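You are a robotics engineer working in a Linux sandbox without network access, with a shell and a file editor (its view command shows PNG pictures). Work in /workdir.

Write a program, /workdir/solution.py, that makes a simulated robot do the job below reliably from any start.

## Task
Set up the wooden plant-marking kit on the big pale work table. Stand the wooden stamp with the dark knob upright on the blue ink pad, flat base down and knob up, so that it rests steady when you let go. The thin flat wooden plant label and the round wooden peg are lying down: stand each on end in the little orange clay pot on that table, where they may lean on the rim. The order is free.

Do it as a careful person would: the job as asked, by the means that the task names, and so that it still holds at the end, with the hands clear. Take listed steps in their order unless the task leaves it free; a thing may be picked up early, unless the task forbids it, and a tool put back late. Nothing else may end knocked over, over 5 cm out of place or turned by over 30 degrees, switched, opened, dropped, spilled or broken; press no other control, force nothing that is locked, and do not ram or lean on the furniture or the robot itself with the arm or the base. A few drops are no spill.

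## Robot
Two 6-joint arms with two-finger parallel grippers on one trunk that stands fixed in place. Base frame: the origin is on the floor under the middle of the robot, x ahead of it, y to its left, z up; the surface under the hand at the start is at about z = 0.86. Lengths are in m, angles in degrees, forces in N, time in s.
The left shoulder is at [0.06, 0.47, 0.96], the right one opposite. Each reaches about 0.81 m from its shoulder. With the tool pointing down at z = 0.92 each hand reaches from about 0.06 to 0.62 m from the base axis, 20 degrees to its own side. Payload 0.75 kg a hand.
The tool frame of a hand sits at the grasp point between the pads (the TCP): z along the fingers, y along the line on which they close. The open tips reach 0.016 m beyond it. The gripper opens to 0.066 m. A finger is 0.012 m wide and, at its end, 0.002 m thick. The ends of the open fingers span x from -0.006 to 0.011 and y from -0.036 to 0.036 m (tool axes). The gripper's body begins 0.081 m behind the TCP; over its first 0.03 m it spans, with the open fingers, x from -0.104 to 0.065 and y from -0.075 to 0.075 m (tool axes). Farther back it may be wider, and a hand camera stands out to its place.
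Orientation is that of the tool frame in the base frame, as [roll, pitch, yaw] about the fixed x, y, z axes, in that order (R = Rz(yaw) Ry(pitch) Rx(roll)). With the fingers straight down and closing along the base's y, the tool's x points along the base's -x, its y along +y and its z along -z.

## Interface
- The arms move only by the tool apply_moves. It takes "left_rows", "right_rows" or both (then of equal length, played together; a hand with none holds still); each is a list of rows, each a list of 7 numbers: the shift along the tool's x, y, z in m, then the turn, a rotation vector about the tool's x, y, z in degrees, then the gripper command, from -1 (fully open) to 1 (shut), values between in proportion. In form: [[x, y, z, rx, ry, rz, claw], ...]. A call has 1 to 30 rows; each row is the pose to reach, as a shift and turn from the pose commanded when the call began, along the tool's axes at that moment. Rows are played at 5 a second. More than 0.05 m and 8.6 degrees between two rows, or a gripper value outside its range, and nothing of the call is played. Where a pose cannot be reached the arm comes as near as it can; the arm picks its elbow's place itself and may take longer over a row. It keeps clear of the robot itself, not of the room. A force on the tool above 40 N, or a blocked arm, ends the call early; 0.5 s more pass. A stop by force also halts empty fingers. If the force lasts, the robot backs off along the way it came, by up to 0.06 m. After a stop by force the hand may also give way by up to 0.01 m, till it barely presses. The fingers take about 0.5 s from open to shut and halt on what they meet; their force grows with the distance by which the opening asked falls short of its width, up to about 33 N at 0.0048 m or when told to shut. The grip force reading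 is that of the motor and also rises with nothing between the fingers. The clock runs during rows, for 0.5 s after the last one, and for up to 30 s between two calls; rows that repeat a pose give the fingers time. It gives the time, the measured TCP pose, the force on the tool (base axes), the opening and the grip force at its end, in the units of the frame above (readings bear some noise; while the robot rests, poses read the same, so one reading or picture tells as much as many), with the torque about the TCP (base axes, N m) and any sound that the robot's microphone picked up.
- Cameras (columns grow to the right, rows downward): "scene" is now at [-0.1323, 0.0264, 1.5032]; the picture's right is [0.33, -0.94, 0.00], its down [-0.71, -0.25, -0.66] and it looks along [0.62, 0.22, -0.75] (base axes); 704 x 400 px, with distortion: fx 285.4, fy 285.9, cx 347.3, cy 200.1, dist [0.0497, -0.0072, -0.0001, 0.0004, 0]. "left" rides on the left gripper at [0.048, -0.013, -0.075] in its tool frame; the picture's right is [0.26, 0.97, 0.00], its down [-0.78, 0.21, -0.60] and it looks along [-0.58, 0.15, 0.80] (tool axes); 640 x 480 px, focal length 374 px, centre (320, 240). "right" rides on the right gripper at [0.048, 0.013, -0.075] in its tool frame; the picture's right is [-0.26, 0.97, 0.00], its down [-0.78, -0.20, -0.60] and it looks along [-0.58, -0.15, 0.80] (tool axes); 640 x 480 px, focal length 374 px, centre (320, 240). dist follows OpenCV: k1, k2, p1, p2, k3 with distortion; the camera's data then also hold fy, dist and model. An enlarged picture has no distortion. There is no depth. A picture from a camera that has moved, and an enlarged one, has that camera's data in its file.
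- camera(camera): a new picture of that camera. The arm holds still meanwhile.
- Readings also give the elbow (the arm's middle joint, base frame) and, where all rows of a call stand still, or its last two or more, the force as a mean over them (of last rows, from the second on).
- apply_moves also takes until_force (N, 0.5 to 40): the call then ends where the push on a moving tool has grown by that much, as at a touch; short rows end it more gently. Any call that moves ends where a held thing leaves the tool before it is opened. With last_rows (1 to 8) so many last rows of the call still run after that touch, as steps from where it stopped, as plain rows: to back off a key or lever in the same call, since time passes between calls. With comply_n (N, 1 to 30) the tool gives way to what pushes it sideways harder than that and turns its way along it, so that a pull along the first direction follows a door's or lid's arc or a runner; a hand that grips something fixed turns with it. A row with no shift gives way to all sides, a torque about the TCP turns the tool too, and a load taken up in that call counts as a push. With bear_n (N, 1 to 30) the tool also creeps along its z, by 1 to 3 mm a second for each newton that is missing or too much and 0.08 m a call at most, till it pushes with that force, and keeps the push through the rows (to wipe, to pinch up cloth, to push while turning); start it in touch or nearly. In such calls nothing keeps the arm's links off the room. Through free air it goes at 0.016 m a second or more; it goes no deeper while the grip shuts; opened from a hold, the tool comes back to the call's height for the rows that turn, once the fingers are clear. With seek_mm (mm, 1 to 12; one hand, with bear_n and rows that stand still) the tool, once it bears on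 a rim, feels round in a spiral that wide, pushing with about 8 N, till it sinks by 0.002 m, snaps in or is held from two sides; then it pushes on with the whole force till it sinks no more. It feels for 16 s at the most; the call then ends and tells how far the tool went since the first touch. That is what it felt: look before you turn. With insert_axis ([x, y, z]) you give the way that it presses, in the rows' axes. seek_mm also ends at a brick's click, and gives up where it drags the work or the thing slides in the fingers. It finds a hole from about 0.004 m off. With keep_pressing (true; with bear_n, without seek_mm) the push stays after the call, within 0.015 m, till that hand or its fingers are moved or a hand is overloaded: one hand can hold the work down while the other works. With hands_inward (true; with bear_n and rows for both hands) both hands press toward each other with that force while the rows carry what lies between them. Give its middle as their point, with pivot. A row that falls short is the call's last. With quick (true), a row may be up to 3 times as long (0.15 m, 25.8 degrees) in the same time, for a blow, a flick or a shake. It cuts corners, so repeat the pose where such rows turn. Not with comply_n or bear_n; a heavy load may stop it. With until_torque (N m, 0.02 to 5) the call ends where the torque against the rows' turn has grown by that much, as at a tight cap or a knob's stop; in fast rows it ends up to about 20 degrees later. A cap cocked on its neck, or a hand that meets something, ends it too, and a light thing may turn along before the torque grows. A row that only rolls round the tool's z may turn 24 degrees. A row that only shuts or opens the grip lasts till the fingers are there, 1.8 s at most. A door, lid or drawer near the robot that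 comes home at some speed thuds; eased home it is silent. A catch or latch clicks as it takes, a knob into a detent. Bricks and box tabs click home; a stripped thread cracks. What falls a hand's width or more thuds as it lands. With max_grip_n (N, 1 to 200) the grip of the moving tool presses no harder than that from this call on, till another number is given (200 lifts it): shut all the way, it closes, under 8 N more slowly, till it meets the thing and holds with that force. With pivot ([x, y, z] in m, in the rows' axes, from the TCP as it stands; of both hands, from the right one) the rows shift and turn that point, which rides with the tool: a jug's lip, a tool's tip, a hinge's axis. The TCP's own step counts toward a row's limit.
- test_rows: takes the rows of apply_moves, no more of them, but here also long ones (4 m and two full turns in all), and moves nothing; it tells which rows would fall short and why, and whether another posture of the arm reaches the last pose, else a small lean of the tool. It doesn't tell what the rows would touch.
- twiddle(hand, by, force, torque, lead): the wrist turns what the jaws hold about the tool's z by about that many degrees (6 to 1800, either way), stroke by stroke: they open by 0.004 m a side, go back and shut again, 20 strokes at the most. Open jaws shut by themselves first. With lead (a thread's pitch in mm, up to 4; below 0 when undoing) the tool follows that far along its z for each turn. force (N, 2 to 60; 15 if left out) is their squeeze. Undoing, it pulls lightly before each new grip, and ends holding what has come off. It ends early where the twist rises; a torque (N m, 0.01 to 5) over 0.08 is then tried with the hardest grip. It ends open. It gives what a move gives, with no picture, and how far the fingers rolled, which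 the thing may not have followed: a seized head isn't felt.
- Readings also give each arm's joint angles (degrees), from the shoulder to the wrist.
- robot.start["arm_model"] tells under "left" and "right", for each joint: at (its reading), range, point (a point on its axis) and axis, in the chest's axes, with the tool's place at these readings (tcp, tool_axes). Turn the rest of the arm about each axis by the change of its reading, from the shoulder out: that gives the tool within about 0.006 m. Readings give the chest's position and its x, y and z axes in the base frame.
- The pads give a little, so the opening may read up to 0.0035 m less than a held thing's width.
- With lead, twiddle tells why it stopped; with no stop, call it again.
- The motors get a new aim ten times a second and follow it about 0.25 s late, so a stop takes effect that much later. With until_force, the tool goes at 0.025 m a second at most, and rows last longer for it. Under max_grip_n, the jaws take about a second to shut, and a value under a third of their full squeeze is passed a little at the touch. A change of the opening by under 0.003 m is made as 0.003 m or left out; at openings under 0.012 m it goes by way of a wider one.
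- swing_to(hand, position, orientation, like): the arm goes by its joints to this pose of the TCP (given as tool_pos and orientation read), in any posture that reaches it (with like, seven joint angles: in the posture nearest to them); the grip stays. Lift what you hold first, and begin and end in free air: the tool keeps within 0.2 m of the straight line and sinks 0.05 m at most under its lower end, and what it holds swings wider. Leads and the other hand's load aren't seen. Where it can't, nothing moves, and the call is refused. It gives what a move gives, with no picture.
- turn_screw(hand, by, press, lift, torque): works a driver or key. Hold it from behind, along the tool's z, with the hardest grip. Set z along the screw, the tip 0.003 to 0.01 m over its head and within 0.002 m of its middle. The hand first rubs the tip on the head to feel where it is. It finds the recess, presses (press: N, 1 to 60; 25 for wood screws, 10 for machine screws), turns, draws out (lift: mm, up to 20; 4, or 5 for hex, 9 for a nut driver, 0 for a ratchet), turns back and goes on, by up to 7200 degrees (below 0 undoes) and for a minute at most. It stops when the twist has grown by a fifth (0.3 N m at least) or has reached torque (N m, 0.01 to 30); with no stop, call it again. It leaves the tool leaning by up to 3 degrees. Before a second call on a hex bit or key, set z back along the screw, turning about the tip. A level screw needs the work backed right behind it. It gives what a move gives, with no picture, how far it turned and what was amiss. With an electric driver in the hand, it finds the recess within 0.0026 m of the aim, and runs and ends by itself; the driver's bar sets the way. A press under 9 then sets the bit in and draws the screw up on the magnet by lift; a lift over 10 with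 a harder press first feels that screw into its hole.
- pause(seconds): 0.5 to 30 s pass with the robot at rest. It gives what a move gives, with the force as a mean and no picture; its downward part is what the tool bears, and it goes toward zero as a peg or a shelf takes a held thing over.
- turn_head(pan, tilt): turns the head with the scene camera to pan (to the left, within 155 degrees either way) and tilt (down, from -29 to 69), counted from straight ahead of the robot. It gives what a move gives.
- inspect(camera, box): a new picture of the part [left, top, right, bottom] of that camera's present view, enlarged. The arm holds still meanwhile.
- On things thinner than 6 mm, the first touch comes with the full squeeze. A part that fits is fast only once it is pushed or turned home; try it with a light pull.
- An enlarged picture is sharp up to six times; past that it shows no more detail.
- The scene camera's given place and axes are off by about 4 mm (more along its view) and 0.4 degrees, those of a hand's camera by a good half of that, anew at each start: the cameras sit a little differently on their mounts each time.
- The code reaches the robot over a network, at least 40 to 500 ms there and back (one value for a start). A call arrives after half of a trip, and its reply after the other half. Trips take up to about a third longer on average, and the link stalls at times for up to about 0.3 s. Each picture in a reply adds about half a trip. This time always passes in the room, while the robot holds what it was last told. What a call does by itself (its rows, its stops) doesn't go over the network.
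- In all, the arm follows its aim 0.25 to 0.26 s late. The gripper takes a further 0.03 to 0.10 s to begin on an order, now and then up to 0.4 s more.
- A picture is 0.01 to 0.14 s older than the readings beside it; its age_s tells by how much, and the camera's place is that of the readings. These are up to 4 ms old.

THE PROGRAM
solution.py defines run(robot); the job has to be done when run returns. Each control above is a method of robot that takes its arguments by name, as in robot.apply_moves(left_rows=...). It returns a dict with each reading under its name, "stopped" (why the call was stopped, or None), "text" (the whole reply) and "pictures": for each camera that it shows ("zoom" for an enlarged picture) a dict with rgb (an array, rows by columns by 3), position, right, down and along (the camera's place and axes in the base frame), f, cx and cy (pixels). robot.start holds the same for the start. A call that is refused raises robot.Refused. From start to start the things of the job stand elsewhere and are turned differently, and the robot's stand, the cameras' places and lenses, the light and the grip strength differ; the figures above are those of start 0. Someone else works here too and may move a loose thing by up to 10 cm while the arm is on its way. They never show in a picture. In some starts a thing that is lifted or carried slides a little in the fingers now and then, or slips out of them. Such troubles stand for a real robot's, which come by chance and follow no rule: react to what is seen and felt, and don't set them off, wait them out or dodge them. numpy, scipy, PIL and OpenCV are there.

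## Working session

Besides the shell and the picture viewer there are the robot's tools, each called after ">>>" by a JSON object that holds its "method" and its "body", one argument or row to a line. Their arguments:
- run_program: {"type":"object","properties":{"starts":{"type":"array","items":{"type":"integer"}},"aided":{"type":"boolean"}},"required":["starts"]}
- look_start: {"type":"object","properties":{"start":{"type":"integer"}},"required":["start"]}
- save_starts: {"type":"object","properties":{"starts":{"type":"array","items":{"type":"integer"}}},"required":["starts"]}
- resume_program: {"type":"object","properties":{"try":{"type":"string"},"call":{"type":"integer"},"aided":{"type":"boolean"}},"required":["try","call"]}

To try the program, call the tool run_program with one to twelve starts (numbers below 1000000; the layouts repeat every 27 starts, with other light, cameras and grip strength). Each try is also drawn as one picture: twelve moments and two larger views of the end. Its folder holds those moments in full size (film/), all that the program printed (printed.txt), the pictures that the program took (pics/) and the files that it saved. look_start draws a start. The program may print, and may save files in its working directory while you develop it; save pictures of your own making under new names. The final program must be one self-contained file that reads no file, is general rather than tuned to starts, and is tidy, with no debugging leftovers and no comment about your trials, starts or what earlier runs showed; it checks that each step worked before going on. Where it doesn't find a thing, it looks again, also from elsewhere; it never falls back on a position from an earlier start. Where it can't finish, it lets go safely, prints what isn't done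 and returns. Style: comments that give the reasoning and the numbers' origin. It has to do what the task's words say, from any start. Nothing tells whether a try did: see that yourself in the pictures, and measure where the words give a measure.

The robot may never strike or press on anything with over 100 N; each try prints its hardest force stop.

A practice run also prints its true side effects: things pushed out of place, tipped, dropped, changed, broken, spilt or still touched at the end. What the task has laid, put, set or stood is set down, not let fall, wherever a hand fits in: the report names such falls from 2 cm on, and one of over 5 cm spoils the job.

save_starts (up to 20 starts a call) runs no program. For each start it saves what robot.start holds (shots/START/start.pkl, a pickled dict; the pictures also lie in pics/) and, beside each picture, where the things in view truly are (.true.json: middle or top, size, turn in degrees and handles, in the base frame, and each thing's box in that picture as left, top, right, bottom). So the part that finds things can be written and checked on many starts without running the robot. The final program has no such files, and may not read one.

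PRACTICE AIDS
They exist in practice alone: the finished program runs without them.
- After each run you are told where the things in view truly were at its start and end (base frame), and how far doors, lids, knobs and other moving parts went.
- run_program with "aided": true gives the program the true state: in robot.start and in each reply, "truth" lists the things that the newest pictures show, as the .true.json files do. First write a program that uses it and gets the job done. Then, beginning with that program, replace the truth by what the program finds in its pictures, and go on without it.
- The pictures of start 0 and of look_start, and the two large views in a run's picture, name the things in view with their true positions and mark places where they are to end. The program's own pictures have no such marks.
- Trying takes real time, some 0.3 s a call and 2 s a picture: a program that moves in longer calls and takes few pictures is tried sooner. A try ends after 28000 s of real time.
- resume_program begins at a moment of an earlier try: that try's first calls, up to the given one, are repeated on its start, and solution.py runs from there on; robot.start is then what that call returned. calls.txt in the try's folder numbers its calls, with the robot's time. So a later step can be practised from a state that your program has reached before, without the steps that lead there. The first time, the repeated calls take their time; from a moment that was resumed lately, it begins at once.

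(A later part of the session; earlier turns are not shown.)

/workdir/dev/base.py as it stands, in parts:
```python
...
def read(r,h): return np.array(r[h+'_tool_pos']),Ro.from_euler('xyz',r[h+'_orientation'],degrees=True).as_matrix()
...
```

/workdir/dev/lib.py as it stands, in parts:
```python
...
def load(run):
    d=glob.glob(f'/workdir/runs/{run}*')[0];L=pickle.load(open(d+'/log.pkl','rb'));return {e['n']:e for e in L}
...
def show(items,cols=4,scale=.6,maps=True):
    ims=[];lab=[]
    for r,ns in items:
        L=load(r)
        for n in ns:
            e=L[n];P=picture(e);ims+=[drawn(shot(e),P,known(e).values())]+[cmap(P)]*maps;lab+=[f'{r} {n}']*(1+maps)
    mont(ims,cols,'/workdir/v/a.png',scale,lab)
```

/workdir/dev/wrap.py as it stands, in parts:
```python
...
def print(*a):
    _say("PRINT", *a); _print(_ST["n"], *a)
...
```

>>> {"method": "run_program", "body": {
  "starts": [1002,1003,1012,1013,1014,1015,1016,1017,1018,1019,1020,1021],
  "aided": true
}}

```text
start 1002: the program ran to its end; ended at 223 s after 145 calls; force stops 0; side effects: none; picture: runs/027_start1002/film.png
truly, at the start (base frame, m): rubber stamp middle [0.401, 0.294, 0.896], turned -23.0 degrees; ink pad middle [0.512, 0.231, 0.867], turned 166.0 degrees; dolly peg middle [0.335, -0.014, 0.867], turned -136.0 degrees; seedling pot middle [0.346, 0.169, 0.894], turned -84.0 degrees; plant label middle [0.245, 0.132, 0.862], turned -122.0 degrees; grain mill crank middle [0.597, 0.357, 0.965], turned to 0.0 degrees (shut 0.0, open 360.0); citrus press ram middle [0.65, -0.4, 1.122], slid to 0.0 (shut 0.0, open 0.075); nutcracker ram middle [0.65, -0.62, 1.05], slid to 0.0 (shut 0.0, open 0.06); citrus press lever middle [0.716, -0.436, 1.294], turned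 to 0.0 degrees (shut 0.0, open 110.0); drinking glass middle [0.65, -0.4, 0.91], turned -71.0 degrees
truly, at the end (base frame, m): rubber stamp middle [0.516, 0.232, 0.911], turned -3.0 degrees; ink pad middle [0.512, 0.231, 0.867], turned 166.0 degrees; dolly peg middle [0.347, 0.158, 0.908], turned 42.0 degrees; seedling pot middle [0.35, 0.17, 0.894], turned -83.0 degrees; plant label middle [0.351, 0.195, 0.921], turned -9.0 degrees; nutcracker ram middle [0.65, -0.62, 1.05], slid to 0.0 (shut 0.0, open 0.06); citrus press ram middle [0.65, -0.4, 1.122], slid to 0.0 (shut 0.0, open 0.075); grain mill crank middle [0.597, 0.357, 0.965], turned to 0.0 degrees (shut 0.0, open 360.0)
truly, parts that move: grain mill crank turns from 0 (shut) to 360 (open) degrees: 0 at the start, 0 to 0 on the way, 0 at the end; citrus press ram slides from 0 (shut) to 75 (open) mm: 0 at the start, 0 to 0 on the way, 0 at the end; nutcracker ram slides from 0 (shut) to 60 (open) mm: 0 at the start, 0 to 0 on the way, 0 at the end; citrus press lever turns from 0 (shut) to 110 (open) degrees: 0 at the start, 0 to 0 on the way, 0 at the end; coffee mill crank turns from 0 (shut) to 360 (open) degrees: 0 at the start, 0 to 0 on the way, 0 at the end
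145 Done: the stamp stands on the pad, the peg and the label in the pot.

start 1003: the program ran to its end; ended at 181 s after 139 calls; force stops 0; side effects: none; picture: runs/027_start1003/film.png
truly, at the start (base frame, m): rubber stamp middle [0.334, 0.237, 0.896], turned 79.0 degrees; ink pad middle [0.545, 0.181, 0.867], turned -179.0 degrees; dolly peg middle [0.328, 0.064, 0.867], turned 6.0 degrees; seedling pot middle [0.438, 0.057, 0.894], turned -161.0 degrees; plant label middle [0.247, 0.15, 0.862], turned -26.0 degrees; citrus press ram middle [0.65, -0.4, 1.122], slid to 0.0 (shut 0.0, open 0.075); grain mill crank middle [0.597, 0.357, 0.965], turned to 0.0 degrees (shut 0.0, open 360.0); nutcracker ram middle [0.65, -0.62, 1.05], slid to 0.0 (shut 0.0, open 0.06); citrus press lever middle [0.716, -0.436, 1.294], turned to 0.0 degrees (shut 0.0, open 110.0); drinking glass middle [0.65, -0.4, 0.91], turned -71.0 degrees
truly, at the end (base frame, m): rubber stamp middle [0.548, 0.181, 0.911], turned 166.0 degrees; ink pad middle [0.545, 0.181, 0.867], turned -179.0 degrees; dolly peg middle [0.416, 0.052, 0.913], turned 39.0 degrees; seedling pot middle [0.434, 0.057, 0.894], turned -160.0 degrees; plant label middle [0.462, 0.06, 0.923], turned -92.0 degrees; nutcracker ram middle [0.65, -0.62, 1.05], slid to 0.0 (shut 0.0, open 0.06); citrus press ram middle [0.65, -0.4, 1.122], slid to 0.0 (shut 0.0, open 0.075); grain mill crank middle [0.597, 0.357, 0.965], turned to 0.0 degrees (shut 0.0, open 360.0)
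truly, parts that move: citrus press ram slides from 0 (shut) to 75 (open) mm: 0 at the start, 0 to 0 on the way, 0 at the end; grain mill crank turns from 0 (shut) to 360 (open) degrees: 0 at the start, 0 to 0 on the way, 0 at the end; nutcracker ram slides from 0 (shut) to 60 (open) mm: 0 at the start, 0 to 0 on the way, 0 at the end; citrus press lever turns from 0 (shut) to 110 (open) degrees: 0 at the start, 0 to 0 on the way, 0 at the end; coffee mill crank turns from 0 (shut) to 360 (open) degrees: 0 at the start, 0 to 0 on the way, 0 at the end
139 Done: the stamp stands on the pad, the peg and the label in the pot.

start 1012: the program ran to its end; ended at 176 s after 138 calls; force stops 0; side effects: none; picture: runs/027_start1012/film.png
truly, at the start (base frame, m): rubber stamp middle [0.405, 0.103, 0.896], turned -140.0 degrees; ink pad middle [0.555, 0.071, 0.867], turned -73.0 degrees; dolly peg middle [0.412, -0.38, 0.867], turned 67.0 degrees; seedling pot middle [0.558, -0.18, 0.894], turned 178.0 degrees; plant label middle [0.248, -0.199, 0.862], turned 41.0 degrees; coffee mill crank middle [0.619, -0.04, 1.051], turned to 0.0 degrees (shut 0.0, open 360.0); citrus press ram middle [0.65, -0.4, 1.122], slid to 0.0 (shut 0.0, open 0.075); drinking glass middle [0.65, -0.4, 0.91], turned -71.0 degrees
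truly, at the end (base frame, m): rubber stamp middle [0.551, 0.075, 0.911], turned -94.0 degrees; ink pad middle [0.555, 0.071, 0.867], turned -73.0 degrees; dolly peg middle [0.579, -0.17, 0.914], turned -135.0 degrees; seedling pot middle [0.562, -0.178, 0.894], turned 176.0 degrees; plant label middle [0.551, -0.2, 0.921], turned -29.0 degrees; nutcracker ram middle [0.65, -0.62, 1.05], slid to 0.0 (shut 0.0, open 0.06); citrus press ram middle [0.65, -0.4, 1.122], slid to 0.0 (shut 0.0, open 0.075); grain mill crank middle [0.597, 0.358, 0.965], turned to 0.0 degrees (shut 0.0, open 360.0)
truly, parts that move: coffee mill crank turns from 0 (shut) to 360 (open) degrees: 0 at the start, 0 to 0 on the way, 0 at the end; citrus press ram slides from 0 (shut) to 75 (open) mm: 0 at the start, 0 to 0 on the way, 0 at the end; grain mill crank turns from 0 (shut) to 360 (open) degrees: 0 at the start, 0 to 0 on the way, 0 at the end; nutcracker ram slides from 0 (shut) to 60 (open) mm: 0 at the start, 0 to 0 on the way, 0 at the end; nutcracker lever turns from 0 (shut) to 110 (open) degrees: 0 at the start, 0 to 0 on the way, 0 at the end; citrus press lever turns from 0 (shut) to 110 (open) degrees: 0 at the start, 0 to 0 on the way, 0 at the end
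138 Done: the stamp stands on the pad, the peg and the label in the pot.

start 1013: the program ran to its end; ended at 225 s after 164 calls; force stops 0; side effects: none; picture: runs/027_start1013/film.png
truly, at the start (base frame, m): rubber stamp middle [0.31, 0.077, 0.896], turned 163.0 degrees; ink pad middle [0.477, 0.168, 0.867], turned 100.0 degrees; dolly peg middle [0.574, -0.245, 0.867], turned 135.0 degrees; seedling pot middle [0.578, -0.072, 0.894], turned 107.0 degrees; plant label middle [0.306, -0.134, 0.862], turned -70.0 degrees; coffee mill crank middle [0.669, -0.24, 1.051], turned to 0.0 degrees (shut 0.0, open 360.0); grain mill crank middle [0.647, 0.158, 0.965], turned to 0.0 degrees (shut 0.0, open 360.0)
truly, at the end (base frame, m): rubber stamp middle [0.475, 0.169, 0.911], turned 131.0 degrees; ink pad middle [0.477, 0.168, 0.867], turned 100.0 degrees; dolly peg middle [0.56, -0.064, 0.915], turned 173.0 degrees; seedling pot middle [0.578, -0.072, 0.894], turned 107.0 degrees; plant label middle [0.602, -0.077, 0.92], turned -95.0 degrees
truly, parts that move: coffee mill crank turns from 0 (shut) to 360 (open) degrees: 0 at the start, 0 to 0 on the way, 0 at the end; grain mill crank turns from 0 (shut) to 360 (open) degrees: 0 at the start, 0 to 0 on the way, 0 at the end; citrus press ram slides from 0 (shut) to 75 (open) mm: 0 at the start, 0 to 0 on the way, 0 at the end; nutcracker ram slides from 0 (shut) to 60 (open) mm: 0 at the start, 0 to 0 on the way, 0 at the end; citrus press lever turns from 0 (shut) to 110 (open) degrees: 0 at the start, 0 to 0 on the way, 0 at the end
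58 Trying again: the peg is not where it was.
164 Done: the stamp stands on the pad, the peg and the label in the pot.

start 1014: the program ran to its end; ended at 204 s after 132 calls; force stops 0; side effects: none; picture: runs/027_start1014/film.png
truly, at the start (base frame, m): rubber stamp middle [0.275, 0.407, 0.896], turned 80.0 degrees; ink pad middle [0.525, 0.296, 0.867], turned 124.0 degrees; dolly peg middle [0.37, 0.016, 0.867], turned -136.0 degrees; seedling pot middle [0.394, 0.186, 0.894], turned 83.0 degrees; plant label middle [0.286, 0.1, 0.862], turned -174.0 degrees; grain mill crank middle [0.597, 0.357, 0.965], turned to 0.0 degrees (shut 0.0, open 360.0); citrus press ram middle [0.65, -0.4, 1.122], slid to 0.0 (shut 0.0, open 0.075); nutcracker ram middle [0.65, -0.62, 1.05], slid to 0.0 (shut 0.0, open 0.06); citrus press lever middle [0.716, -0.436, 1.294], turned to 0.0 degrees (shut 0.0, open 110.0); drinking glass middle [0.65, -0.4, 0.91], turned -71.0 degrees
truly, at the end (base frame, m): rubber stamp middle [0.521, 0.296, 0.911], turned 130.0 degrees; ink pad middle [0.525, 0.296, 0.867], turned 124.0 degrees; dolly peg middle [0.386, 0.168, 0.916], turned -120.0 degrees; seedling pot middle [0.394, 0.186, 0.894], turned 83.0 degrees; plant label middle [0.398, 0.211, 0.923], turned 169.0 degrees; nutcracker ram middle [0.65, -0.62, 1.05], slid to 0.0 (shut 0.0, open 0.06); citrus press ram middle [0.65, -0.4, 1.122], slid to 0.0 (shut 0.0, open 0.075); grain mill crank middle [0.597, 0.357, 0.965], turned to 0.0 degrees (shut 0.0, open 360.0)
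truly, parts that move: grain mill crank turns from 0 (shut) to 360 (open) degrees: 0 at the start, 0 to 0 on the way, 0 at the end; citrus press ram slides from 0 (shut) to 75 (open) mm: 0 at the start, 0 to 0 on the way, 0 at the end; nutcracker ram slides from 0 (shut) to 60 (open) mm: 0 at the start, 0 to 0 on the way, 0 at the end; citrus press lever turns from 0 (shut) to 110 (open) degrees: 0 at the start, 0 to 0 on the way, 0 at the end; coffee mill crank turns from 0 (shut) to 360 (open) degrees: 0 at the start, 0 to 0 on the way, 0 at the end
132 Done: the stamp stands on the pad, the peg and the label in the pot.

start 1015: the program ran to its end; ended at 461 s after 250 calls; force stops 0; side effects: none; picture: runs/027_start1015/film.png
truly, at the start (base frame, m): rubber stamp middle [0.443, 0.151, 0.896], turned 88.0 degrees; ink pad middle [0.52, 0.255, 0.867], turned 56.0 degrees; dolly peg middle [0.431, -0.23, 0.867], turned -64.0 degrees; seedling pot middle [0.56, -0.071, 0.894], turned -117.0 degrees; plant label middle [0.329, 0.092, 0.862], turned 105.0 degrees; coffee mill crank middle [0.619, -0.04, 1.051], turned to 0.0 degrees (shut 0.0, open 360.0); grain mill crank middle [0.597, 0.357, 0.965], turned to 0.0 degrees (shut 0.0, open 360.0)
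truly, at the end (base frame, m): rubber stamp middle [0.518, 0.252, 0.911], turned 71.0 degrees; ink pad middle [0.52, 0.255, 0.867], turned 56.0 degrees; dolly peg middle [0.56, -0.063, 0.915], turned 160.0 degrees; seedling pot middle [0.578, -0.072, 0.894], turned -127.0 degrees; plant label middle [0.569, -0.096, 0.922], turned -16.0 degrees; nutcracker ram middle [0.65, -0.62, 1.05], slid to 0.0 (shut 0.0, open 0.06); citrus press ram middle [0.65, -0.4, 1.122], slid to 0.0 (shut 0.0, open 0.075)
truly, parts that move: coffee mill crank turns from 0 (shut) to 360 (open) degrees: 0 at the start, 0 to 2.9 on the way, 2.9 at the end; grain mill crank turns from 0 (shut) to 360 (open) degrees: 0 at the start, 0 to 0 on the way, 0 at the end; nutcracker ram slides from 0 (shut) to 60 (open) mm: 0 at the start, 0 to 0 on the way, 0 at the end; citrus press ram slides from 0 (shut) to 75 (open) mm: 0 at the start, 0 to 0 on the way, 0 at the end; citrus press lever turns from 0 (shut) to 110 (open) degrees: 0 at the start, 0 to 0 on the way, 0 at the end; nutcracker lever turns from 0 (shut) to 110 (open) degrees: 0 at the start, 0 to 0 on the way, 0 at the end
119 Trying again: the stamp is not where it was.
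136 Trying again: the stamp is not where it was.
218 Trying again: the stamp is not where it was.
250 Not done: the stamp is not seen standing at the pad.

start 1016: the program ran to its end; ended at 193 s after 153 calls; force stops 0; side effects: none; picture: runs/027_start1016/film.png
truly, at the start (base frame, m): rubber stamp middle [0.423, 0.107, 0.896], turned -19.0 degrees; ink pad middle [0.517, 0.082, 0.867], turned 55.0 degrees; dolly peg middle [0.493, -0.228, 0.867], turned -177.0 degrees; seedling pot middle [0.5, -0.063, 0.894], turned 87.0 degrees; plant label middle [0.418, -0.047, 0.862], turned -13.0 degrees; coffee mill crank middle [0.619, 0.06, 1.051], turned to 0.0 degrees (shut 0.0, open 360.0); citrus press ram middle [0.65, -0.3, 1.122], slid to 0.0 (shut 0.0, open 0.075); drinking glass middle [0.65, -0.3, 0.91], turned -71.0 degrees
truly, at the end (base frame, m): rubber stamp middle [0.514, 0.084, 0.911], turned 59.0 degrees; ink pad middle [0.517, 0.082, 0.867], turned 55.0 degrees; dolly peg middle [0.501, -0.044, 0.915], turned 87.0 degrees; seedling pot middle [0.5, -0.063, 0.894], turned 88.0 degrees; plant label middle [0.495, -0.089, 0.923], turned 166.0 degrees; grain mill crank middle [0.597, 0.457, 0.965], turned to 0.0 degrees (shut 0.0, open 360.0); nutcracker ram middle [0.65, -0.52, 1.05], slid to 0.0 (shut 0.0, open 0.06)
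truly, parts that move: coffee mill crank turns from 0 (shut) to 360 (open) degrees: 0 at the start, 0 to 0 on the way, 0 at the end; citrus press ram slides from 0 (shut) to 75 (open) mm: 0 at the start, 0 to 0 on the way, 0 at the end; grain mill crank turns from 0 (shut) to 360 (open) degrees: 0 at the start, 0 to 0 on the way, 0 at the end; nutcracker ram slides from 0 (shut) to 60 (open) mm: 0 at the start, 0 to 0 on the way, 0 at the end; nutcracker lever turns from 0 (shut) to 110 (open) degrees: 0 at the start, 0 to 0 on the way, 0 at the end; citrus press lever turns from 0 (shut) to 110 (open) degrees: 0 at the start, 0 to 0 on the way, 0 at the end
153 Done: the stamp stands on the pad, the peg and the label in the pot.

start 1017: the program ran to its end; ended at 196 s after 153 calls; force stops 0; side effects: none; picture: runs/027_start1017/film.png
truly, at the start (base frame, m): rubber stamp middle [0.298, 0.355, 0.896], turned -20.0 degrees; ink pad middle [0.368, 0.471, 0.867], turned -79.0 degrees; dolly peg middle [0.438, 0.045, 0.867], turned -1.0 degrees; seedling pot middle [0.485, 0.221, 0.894], turned -96.0 degrees; plant label middle [0.276, 0.202, 0.862], turned 152.0 degrees; citrus press ram middle [0.65, -0.35, 1.122], slid to 0.0 (shut 0.0, open 0.075); nutcracker ram middle [0.65, -0.57, 1.05], slid to 0.0 (shut 0.0, open 0.06); grain mill crank middle [0.597, 0.407, 0.965], turned to 0.0 degrees (shut 0.0, open 360.0); nutcracker lever middle [0.715, -0.606, 1.182], turned to 0.0 degrees (shut 0.0, open 110.0); citrus press lever middle [0.716, -0.386, 1.294], turned to 0.0 degrees (shut 0.0, open 110.0); drinking glass middle [0.65, -0.35, 0.91], turned -71.0 degrees
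truly, at the end (base frame, m): rubber stamp middle [0.364, 0.471, 0.911], turned -61.0 degrees; ink pad middle [0.368, 0.471, 0.867], turned -79.0 degrees; dolly peg middle [0.485, 0.203, 0.913], turned 86.0 degrees; seedling pot middle [0.485, 0.221, 0.894], turned -96.0 degrees; plant label middle [0.497, 0.244, 0.922], turned -29.0 degrees; nutcracker ram middle [0.65, -0.57, 1.05], slid to 0.0 (shut 0.0, open 0.06); grain mill crank middle [0.597, 0.407, 0.965], turned to 0.0 degrees (shut 0.0, open 360.0)
truly, parts that move: citrus press ram slides from 0 (shut) to 75 (open) mm: 0 at the start, 0 to 0 on the way, 0 at the end; nutcracker ram slides from 0 (shut) to 60 (open) mm: 0 at the start, 0 to 0 on the way, 0 at the end; grain mill crank turns from 0 (shut) to 360 (open) degrees: 0 at the start, 0 to 0 on the way, 0 at the end; nutcracker lever turns from 0 (shut) to 110 (open) degrees: 0 at the start, 0 to 0 on the way, 0 at the end; citrus press lever turns from 0 (shut) to 110 (open) degrees: 0 at the start, 0 to 0 on the way, 0 at the end; coffee mill crank turns from 0 (shut) to 360 (open) degrees: 0 at the start, 0 to 0 on the way, 0 at the end
105 Trying again: the left arm was stopped (stopped in row 6 (left hand): the held thing left the tool; the commanded pose is now the measured one).
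153 Done: the stamp stands on the pad, the peg and the label in the pot.

start 1018: the program ran to its end; ended at 225 s after 162 calls; force stops 0; side effects: none; picture: runs/027_start1018/film.png
truly, at the start (base frame, m): rubber stamp middle [0.383, 0.142, 0.896], turned 15.0 degrees; ink pad middle [0.495, 0.124, 0.867], turned -62.0 degrees; dolly peg middle [0.483, -0.238, 0.867], turned 41.0 degrees; seedling pot middle [0.513, -0.119, 0.894], turned 10.0 degrees; plant label middle [0.387, -0.083, 0.862], turned -9.0 degrees; coffee mill crank middle [0.669, 0.06, 1.051], turned to 0.0 degrees (shut 0.0, open 360.0)
truly, at the end (base frame, m): rubber stamp middle [0.495, 0.126, 0.911], turned -44.0 degrees; ink pad middle [0.495, 0.124, 0.867], turned -62.0 degrees; dolly peg middle [0.525, -0.137, 0.914], turned 111.0 degrees; seedling pot middle [0.514, -0.12, 0.894], turned 11.0 degrees; plant label middle [0.506, -0.096, 0.923], turned -165.0 degrees; grain mill crank middle [0.646, 0.458, 0.965], turned to 0.0 degrees (shut 0.0, open 360.0)
truly, parts that move: coffee mill crank turns from 0 (shut) to 360 (open) degrees: 0 at the start, 0 to 0 on the way, 0 at the end; grain mill crank turns from 0 (shut) to 360 (open) degrees: 0 at the start, 0 to 0 on the way, 0 at the end; nutcracker ram slides from 0 (shut) to 60 (open) mm: 0 at the start, 0 to 0 on the way, 0 at the end; citrus press ram slides from 0 (shut) to 75 (open) mm: 0 at the start, 0 to 0 on the way, 0 at the end; nutcracker lever turns from 0 (shut) to 110 (open) degrees: 0 at the start, 0 to 0 on the way, 0 at the end; citrus press lever turns from 0 (shut) to 110 (open) degrees: 0 at the start, 0 to 0 on the way, 0 at the end
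100 Trying again: the label is not where it was.
162 Done: the stamp stands on the pad, the peg and the label in the pot.

start 1019: the program ran to its end; ended at 227 s after 147 calls; force stops 0; side effects: none; picture: runs/027_start1019/film.png
truly, at the start (base frame, m): rubber stamp middle [0.379, 0.096, 0.896], turned -99.0 degrees; ink pad middle [0.487, 0.003, 0.867], turned 72.0 degrees; dolly peg middle [0.507, -0.284, 0.867], turned -118.0 degrees; seedling pot middle [0.477, -0.147, 0.894], turned 29.0 degrees; plant label middle [0.315, -0.02, 0.862], turned 172.0 degrees; coffee mill crank middle [0.669, 0.06, 1.051], turned to 0.0 degrees (shut 0.0, open 360.0); citrus press ram middle [0.7, -0.3, 1.122], slid to 0.0 (shut 0.0, open 0.075)
truly, at the end (base frame, m): rubber stamp middle [0.49, 0.003, 0.911], turned -114.0 degrees; ink pad middle [0.487, 0.003, 0.867], turned 72.0 degrees; dolly peg middle [0.468, -0.13, 0.914], turned -63.0 degrees; seedling pot middle [0.477, -0.147, 0.894], turned 29.0 degrees; plant label middle [0.485, -0.171, 0.924], turned 20.0 degrees
truly, parts that move: coffee mill crank turns from 0 (shut) to 360 (open) degrees: 0 at the start, 0 to 0 on the way, 0 at the end; citrus press ram slides from 0 (shut) to 75 (open) mm: 0 at the start, 0 to 0 on the way, 0 at the end; grain mill crank turns from 0 (shut) to 360 (open) degrees: 0 at the start, 0 to 0 on the way, 0 at the end; nutcracker ram slides from 0 (shut) to 60 (open) mm: 0 at the start, 0 to 0 on the way, 0 at the end; nutcracker lever turns from 0 (shut) to 110 (open) degrees: 0 at the start, 0 to 0 on the way, 0 at the end; citrus press lever turns from 0 (shut) to 110 (open) degrees: 0 at the start, 0 to 0 on the way, 0 at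 the end
147 Done: the stamp stands on the pad, the peg and the label in the pot.

start 1020: the program ran to its end; ended at 195 s after 150 calls; force stops 0; side effects: none; picture: runs/027_start1020/film.png
truly, at the start (base frame, m): rubber stamp middle [0.381, 0.322, 0.896], turned 51.0 degrees; ink pad middle [0.536, 0.352, 0.867], turned 15.0 degrees; dolly peg middle [0.369, -0.144, 0.867], turned -72.0 degrees; seedling pot middle [0.61, 0.137, 0.894], turned -81.0 degrees; plant label middle [0.474, 0.136, 0.862], turned 139.0 degrees; grain mill crank middle [0.597, 0.457, 0.965], turned to 0.0 degrees (shut 0.0, open 360.0); nutcracker ram middle [0.65, -0.52, 1.05], slid to 0.0 (shut 0.0, open 0.06); coffee mill crank middle [0.619, 0.06, 1.051], turned to 0.0 degrees (shut 0.0, open 360.0); citrus press ram middle [0.65, -0.3, 1.122], slid to 0.0 (shut 0.0, open 0.075); enamel bowl middle [0.71, 0.325, 0.891], turned -75.0 degrees; nutcracker lever middle [0.715, -0.556, 1.182], turned to 0.0 degrees (shut 0.0, open 110.0)
truly, at the end (base frame, m): rubber stamp middle [0.533, 0.354, 0.911], turned 27.0 degrees; ink pad middle [0.536, 0.352, 0.867], turned 15.0 degrees; dolly peg middle [0.597, 0.123, 0.913], turned 45.0 degrees; seedling pot middle [0.61, 0.137, 0.894], turned -81.0 degrees; plant label middle [0.594, 0.158, 0.922], turned -147.0 degrees; grain mill crank middle [0.597, 0.457, 0.965], turned to 0.0 degrees (shut 0.0, open 360.0); nutcracker ram middle [0.65, -0.52, 1.05], slid to 0.0 (shut 0.0, open 0.06)
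truly, parts that move: grain mill crank turns from 0 (shut) to 360 (open) degrees: 0 at the start, 0 to 0 on the way, 0 at the end; nutcracker ram slides from 0 (shut) to 60 (open) mm: 0 at the start, 0 to 0 on the way, 0 at the end; coffee mill crank turns from 0 (shut) to 360 (open) degrees: 0 at the start, 0 to 0 on the way, -0 at the end; citrus press ram slides from 0 (shut) to 75 (open) mm: 0 at the start, 0 to 0 on the way, 0 at the end; nutcracker lever turns from 0 (shut) to 110 (open) degrees: 0 at the start, 0 to 0 on the way, 0 at the end
150 Done: the stamp stands on the pad, the peg and the label in the pot.

start 1021: the program ran to its end; ended at 326 s after 186 calls; force stops 0; side effects: none; picture: runs/027_start1021/film.png
truly, at the start (base frame, m): rubber stamp middle [0.244, -0.144, 0.896], turned -129.0 degrees; ink pad middle [0.581, -0.018, 0.867], turned 162.0 degrees; dolly peg middle [0.447, -0.423, 0.867], turned -52.0 degrees; seedling pot middle [0.423, -0.225, 0.894], turned -95.0 degrees; plant label middle [0.287, -0.053, 0.862], turned 169.0 degrees; grain mill crank middle [0.597, 0.357, 0.965], turned to 0.0 degrees (shut 0.0, open 360.0); citrus press ram middle [0.65, -0.4, 1.122], slid to 0.0 (shut 0.0, open 0.075); coffee mill crank middle [0.619, -0.04, 1.051], turned to 0.0 degrees (shut 0.0, open 360.0); drinking glass middle [0.65, -0.4, 0.91], turned -71.0 degrees
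truly, at the end (base frame, m): rubber stamp middle [0.579, -0.001, 0.911], turned -17.0 degrees; ink pad middle [0.581, -0.018, 0.867], turned 162.0 degrees; dolly peg middle [0.411, -0.208, 0.914], turned -63.0 degrees; seedling pot middle [0.422, -0.224, 0.894], turned -95.0 degrees; plant label middle [0.427, -0.248, 0.92], turned 17.0 degrees; nutcracker ram middle [0.65, -0.62, 1.05], slid to 0.0 (shut 0.0, open 0.06); citrus press ram middle [0.65, -0.4, 1.122], slid to 0.0 (shut 0.0, open 0.075)
truly, parts that move: grain mill crank turns from 0 (shut) to 360 (open) degrees: 0 at the start, 0 to 0 on the way, 0 at the end; citrus press ram slides from 0 (shut) to 75 (open) mm: 0 at the start, 0 to 0 on the way, 0 at the end; coffee mill crank turns from 0 (shut) to 360 (open) degrees: 0 at the start, 0 to 0 on the way, 0 at the end; nutcracker ram slides from 0 (shut) to 60 (open) mm: 0 at the start, 0 to 0 on the way, 0 at the end; nutcracker lever turns from 0 (shut) to 110 (open) degrees: 0 at the start, 0 to 0 on the way, 0 at the end; citrus press lever turns from 0 (shut) to 110 (open) degrees: 0 at the start, 0 to 0 on the way, 0 at the end
24 Trying again: the stamp is not where it was.
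186 Done: the stamp stands on the pad, the peg and the label in the pot.
```

```bash
cd /workdir && python3 dev/nm.py 027 | grep -v ' $'; grep -v -e 'confirm \[' -e ' grip 0.066' runs/027_start1015/events.txt | awk '$1>=45 && $1<=215' | grep -v -e 'find pad' -e 'travel .* \[-2[0-9]\. -2' | sed 's/ miss \[[^]]*\] open.*//; s/\] mm \[.*deg$/]/' | cut -c1-150
```

```text
027_start1003 78:pot3
027_start1013 55:peg53
027_start1015 73:pot10 87:pot8
027_start1018 97:label29 98:label63
 46  66.8 travel left [-22. -31. 101.   0. 110. -22.]
 50  68.4 find pot [580.2 -78.9 894. ] lean 0
 51  68.4 find stamp [535.  251.2 911. ] lean 0
 51  68.4 find peg [ 443.4 -237.6  867. ] lean 90
 51  68.4 find label [341.8  89.5 862. ] lean 90
 51  68.4 plan_transfer left label cost 7.5 tilt 35 
 51  68.4 plan_transfer right label cost 2.1 tilt 20 
 51  68.4 plan_transfer left peg cost inf tilt 10 DETOUR
 51  68.4 plan_transfer right peg cost 4.3 tilt 20 
 52  80.6 travel right [21. 13. 85. 18. 81. 72.]
 53  80.6 look right peg ['peg'] [ 8.  -1.7  4.8]
 54  82.7 travel right [19. 22. 90. 21. 72. 76.]
 55  84.2 grip 0.040 -> 0.0400 0.1 N
 56  84.2 look right peg ['peg'] [ 4.8 -4.9  0.2]
 57  86.1 settle [ 457.4 -266.3  895.9] miss [ 0.4 -0.6 -0.1]
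 58  86.1 look right peg ['peg'] [0.5 0.  0.2]
 61  89.7 settle [ 459.7 -265.4  889.9] miss [-0.4 -0.5 -0. ]
 69  97.6 lower True [-0.5 -0.2  0.6] mm [ 0.4 -0.1 -0.4] deg F [-5.7, -2.9, 1.5] steps [-0.3 -0.8 -3.8 -3.7 -3.6 -0.9 -0.1 -0.2]
 70  99.2 grip 0.000 -> 0.0108 32.9 N
 71 101.2 plan_goal cost 5.3 tilt 64
 73 108.8 travel right [ 30.  29.  76.  63.  30. -63.]
 74 108.8 look right pot [] [0. 0. 0.]
 75 108.8 in_place False pot
 75 108.8 see_hold True tool frame foot [-17.5   0.2  22. ] mm [ -0.3 -17.4   0.4] deg, middle [-10.1  -0.3   8.8]
 76 112.3 travel right [ 17. -11. 124.  76.  38. -84.]
 79 112.3 find pot [590.2 -78.5 894. ] lean 0
 80 112.3 see_hold True tool frame foot [ 4.3  5.1 -2.5] mm [-0.8  0.1  1. ] deg, middle [ 4.3  4.  -2.4]
 80 112.3 look_from_aside 
 80 112.3 plan_goal cost 4.9 tilt 50
 81 117.2 travel right [ 33.  31.  64.  20.  38. -14.]
 82 117.2 look right pot [] [0. 0. 0.]
 83 117.2 in_place True pot
 83 117.2 see_hold True tool frame foot [-3.1 -3.6 -2.2] mm [ 0.4  1.9 -0.5] deg, middle [-4.1 -3.1 -0.9]
 86 121.3 settle [ 596.2  -91.4 1031.7] miss [1.4 1.5 0.8]
 87 123.5 settle [603.8 -96.5 956.7] miss [-0.3 -0.1  0.3]
 88 123.5 see_hold False
 88 123.5 in_place False pot
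 90 129.7 travel right [ 25.  23.  73.  51.  73. -73.]
 93 129.7 find pot [598.7 -80.5 894. ] lean 0
 94 129.7 see_hold True tool frame foot [2.2 3.5 2.8] mm [-0.2  0.2  0.2] deg, middle [2.1 3.2 2.9]
 94 129.7 look_from_aside 
 94 129.7 plan_goal cost 5.5 tilt 58
 95 134.2 travel right [ 29.  29.  71.  51.  38. -78.]
 96 134.2 look right pot ['pad', 'stamp'] [ 3.3 -2.6  2.3]
 97 134.2 in_place True pot
 97 134.2 see_hold True tool frame foot [-0.5 -0.9  0.6] mm [ 0.2  0.2 -0.2] deg, middle [-0.6 -0.7  0.7]
 98 136.2 settle [ 581.1  -92.2 1033.9] miss [1.4 0.9 1.5]
 99 138.5 settle [572.  -91.6 958.9] miss [-1.9  1.3 -0.5]
100 138.5 see_hold False
100 138.5 in_place True pot
106 145.1 lower True [-1.9  1.9  6. ] mm [ 0.2  0.2 -0.1] deg F [-3.0, -1.1, 4.1] steps [-3.1 -0.2 -0.2  0.   0.   0. ]
107 146.7 grip 0.030 -> 0.0299 0.1 N
114 158.3 find pot [598.7 -80.5 894. ] lean 0
115 158.3 find stamp [551.5 257.4 896. ] lean 0
115 158.3 find None
115 158.3 find label [341.8  89.5 862. ] lean 90
116 158.3 search_pot peg [581.3 -69.7 914.2] lean 19 c0.89 s0.71
116 158.3 plan_transfer left stamp cost 3.6 tilt 0 
116 158.3 plan_transfer right stamp cost inf tilt 0 DETOUR
118 174.0 travel left [  10.   15.   77.   20.   73. -154.]
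119 174.0 look left stamp ['label', 'pot'] [-0.5  2.9  0.9]
119 174.0 PRINT Trying again: the stamp is not where it was.
121 183.4 travel left [-21. -31. 102.   0. 109. -21.]
124 183.4 find None
124 183.4 find pot [598.7 -80.5 894. ] lean 0
125 183.4 find stamp [551.4 257.6 896. ] lean 0
125 183.4 find None
125 183.4 find label [341.8  89.5 862. ] lean 90
126 183.4 search_pot peg [581.3 -69.8 914.2] lean 19 c0.89 s0.71
126 183.4 find None
128 193.6 look left None ['label', 'pot'] [-1.7  0.5  0.1]
129 198.5 travel left [-21. -31. 102.   0. 109. -21.]
132 207.0 look right None ['pot'] [ 5.1 -5.9 -0.8]
134 215.9 plan_transfer left stamp cost 3.5 tilt 10 
134 215.9 plan_transfer right stamp cost inf tilt 0 DETOUR
135 221.7 travel left [ 25.  22.  69.  -1.  83. -44.]
136 221.7 look left stamp ['pad', 'pot'] [ 0.1 -5.  -1.9]
136 221.7 PRINT Trying again: the stamp is not where it was.
137 226.7 travel left [-22. -31. 101.   0. 110. -22.]
140 226.7 find None
140 226.7 find pot [598.7 -80.5 894. ] lean 0
141 226.7 find stamp [551.5 257.6 896. ] lean 0
141 226.7 find None
141 226.7 find label [341.8  89.5 862. ] lean 90
142 226.7 search_pot peg [581.3 -69.7 914.1] lean 19 c0.88 s0.71
142 226.7 find None
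144 236.6 look left None ['pot'] [-0.3  0.6 -0.2]
145 241.4 travel left [-22. -31. 101.   0. 110. -22.]
148 248.0 look right None ['pot'] [-2.5  0.8  0.9]
152 258.1 look left None ['pot'] [-0.6 -0.8  0.9]
154 261.3 look left None ['label', 'pot'] [ 0.5  1.4 -0.7]
156 265.1 look left None ['label', 'pot'] [-1.3  2.4 -1. ]
158 267.7 look left None ['pot'] [0.5 0.1 0.8]
159 272.6 travel left [-21. -31. 101.   0. 110. -21.]
161 276.5 look right None ['label', 'pot'] [-1.4 -2.5  1.5]
162 281.0 plan_transfer left label cost 8.0 tilt 10 DETOUR
162 281.0 plan_transfer right label cost 5.1 tilt 20 
164 290.1 travel right [ 48.  14.  92.  31.  49. -90.]
165 290.1 look right label ['label', 'pad'] [-0.3  3.5 -0.9]
166 295.2 travel right [  75.   47.   44.  -18.   78. -118.]
167 296.8 grip 0.044 -> 0.0439 0.0 N
168 296.8 look right label ['label'] [ 0.   6.  -1.8]
171 300.8 settle [290.8  76.1 895.9] miss [-0.9  0.9 -0.1]
172 300.8 look right label ['label'] [-0.1  0.2 -1.3]
174 303.2 settle [291.2  77.8 889.9] miss [ 0.8 -0.6 -0.1]
183 312.6 lower True [ 0.9 -2.1 -1.4] mm [-0.4  0.2 -0.1] deg F [-5.4, -22.9, -0.1] steps [-0.4 -0.4 -3.  -5.2 -1.7 -4.8 -0.2  0.   0.4]
184 314.2 grip 0.000 -> 0.0169 33.1 N
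185 316.2 plan_goal cost 5.7 tilt 81
187 325.2 travel right [  27.   23.   91.  113.   32. -121.]
188 325.2 look right pot [] [0. 0. 0.]
189 325.2 in_place True pot
189 325.2 see_hold True tool frame foot [-2.3 -2.4  0.5] mm [ 0.3  0.1 -0.1] deg, middle [-2.3 -2.2  0.6]
191 328.3 settle [ 576.7 -109.  1059.7] miss [ 0.9 -2.2  0.2]
192 330.4 settle [ 571.6 -116.6  984.7] miss [-0.6  0.4 -2.2]
193 330.4 see_hold True tool frame foot [ 4.1  0.6 -7.2] mm [-0.   3.8 -0.2] deg, middle [ 2.9  0.8 -3.4]
193 330.4 in_place True pot
197 334.9 lower True [-0.9  0.4  3.3] mm [ 0. -0.  0.] deg F [-8.8, -5.0, 2.2] steps [-2.6 -1.7 -0.2  0. ]
198 336.4 grip 0.034 -> 0.0338 0.1 N
206 352.1 find None
206 352.1 find pot [598.7 -80.5 894. ] lean 0
207 352.1 find stamp [551.5 257.6 896. ] lean 0
207 352.1 find None
207 352.1 find None
208 352.1 search_pot label [579.1 -67.5 920.7] lean 26 c0.39 s0.78
208 352.1 search_pot peg [582.4 -68.6 914.5] lean 162 c0.83 s0.71
208 352.1 search_pot label [ 589.8 -101.3  919.9] lean 28 c0.43 s0.72
208 352.1 find None
210 362.1 look left None ['pot'] [0.1 0.4 0.2]
211 366.7 travel left [-21. -31. 101.   0. 110. -21.]
214 374.5 look right None ['pot', 'stamp'] [ 7.3 -3.5 -2. ]
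```

```bash
cd /workdir && grep -e 'find pad' -e find_bounds runs/027_start1015/events.txt | cut -c1-170| head -8; python3 - <<'E'
exec(open('/workdir/dev/lib.py').read())
L=load('027_start1015')
print([(n,list(e['pics'])[0]) for n,e in L.items() if e['pics'] and (n<14 or 47<n<52 or 110<n<117)])
last={}
for n,e in L.items():
    if not(70<=n<=108):continue
    s=''
    for t in e['rep'].get('truth') or []:
        if t['name'] in('dolly peg','seedling pot','coffee mill crank'):
            v=f"{t['name'].split()[-1]} {np.round(np.array(t['centre'])*1000).astype(int)} t{t.get('tilt')} {t.get('value','') if 'crank' in t['name'] else ''}"
            if last.get(t['name'])!=v:s+=' | '+v
            last[t['name']]=v
    if s:print(n,s)
show([('027_start1015',[49,113,115,75])],4,.55,True)
E
```

```text
  8  10.6 find_bounds front 0.210 back 0.650 [(array([617.6, -46.5, 965. ]), np.float64(0.017)), (array([618.5, 362.9, 925. ]), np.float64(0.017))]
  9  10.6 find pad [540.8 254.2 867.5] lean 0
 50  68.4 find pad [523.1 244.2 867.5] lean 0
114 158.3 find pad [522.3 243.2 867.5] lean 0
[(4, 'scene'), (5, 'zoom'), (6, 'zoom'), (7, 'zoom'), (8, 'zoom'), (9, 'zoom'), (10, 'zoom'), (11, 'zoom'), (12, 'zoom'), (13, 'zoom'), (48, 'zoom'), (49, 'zoom'), (50, 'zoom'), (51, 'zoom'), (112, 'zoom'), (113, 'zoom'), (114, 'zoom'), (115, 'zoom'), (116, 'zoom')]
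70  | peg [ 429 -231  868] t1  | pot [560 -71 894] t0  | crank [ 619  -40 1051] tNone 
71  | peg [ 427 -231  902] t11 
72  | peg [514 -84 965] t82 
73  | peg [583 -64 994] t100  | pot [570 -71 894] t0 
74  | peg [584 -64 994] t100 
76  | peg [ 420 -221 1028] t101 
77  | peg [ 419 -222 1028] t101 
80  | peg [ 419 -222 1027] t101 
81  | peg [590 -82 998] t87 
82  | peg [592 -82 998] t87 
84  | peg [588 -77 989] t87 
85  | peg [588 -76 988] t87 
86  | peg [589 -75 994] t88 
87  | peg [595 -82 919] t87  | pot [578 -72 894] t0 
88  | peg [595 -82 918] t87 
89  | peg [588 -79 987] t87 
90  | peg [ 460 -123 1019] t85 
91  | peg [ 461 -123 1018] t85 
95  | peg [584 -74 995] t93 
96  | peg [584 -74 996] t93 
98  | peg [580 -73 995] t93 
99  | peg [567 -72 919] t93 
100  | peg [567 -72 918] t93 
101  | peg [566 -72 916] t93 
102  | peg [567 -71 916] t93 
103  | peg [567 -71 915] t93 
106  | peg [567 -72 915] t94 
107  | peg [561 -64 914] t88 
```

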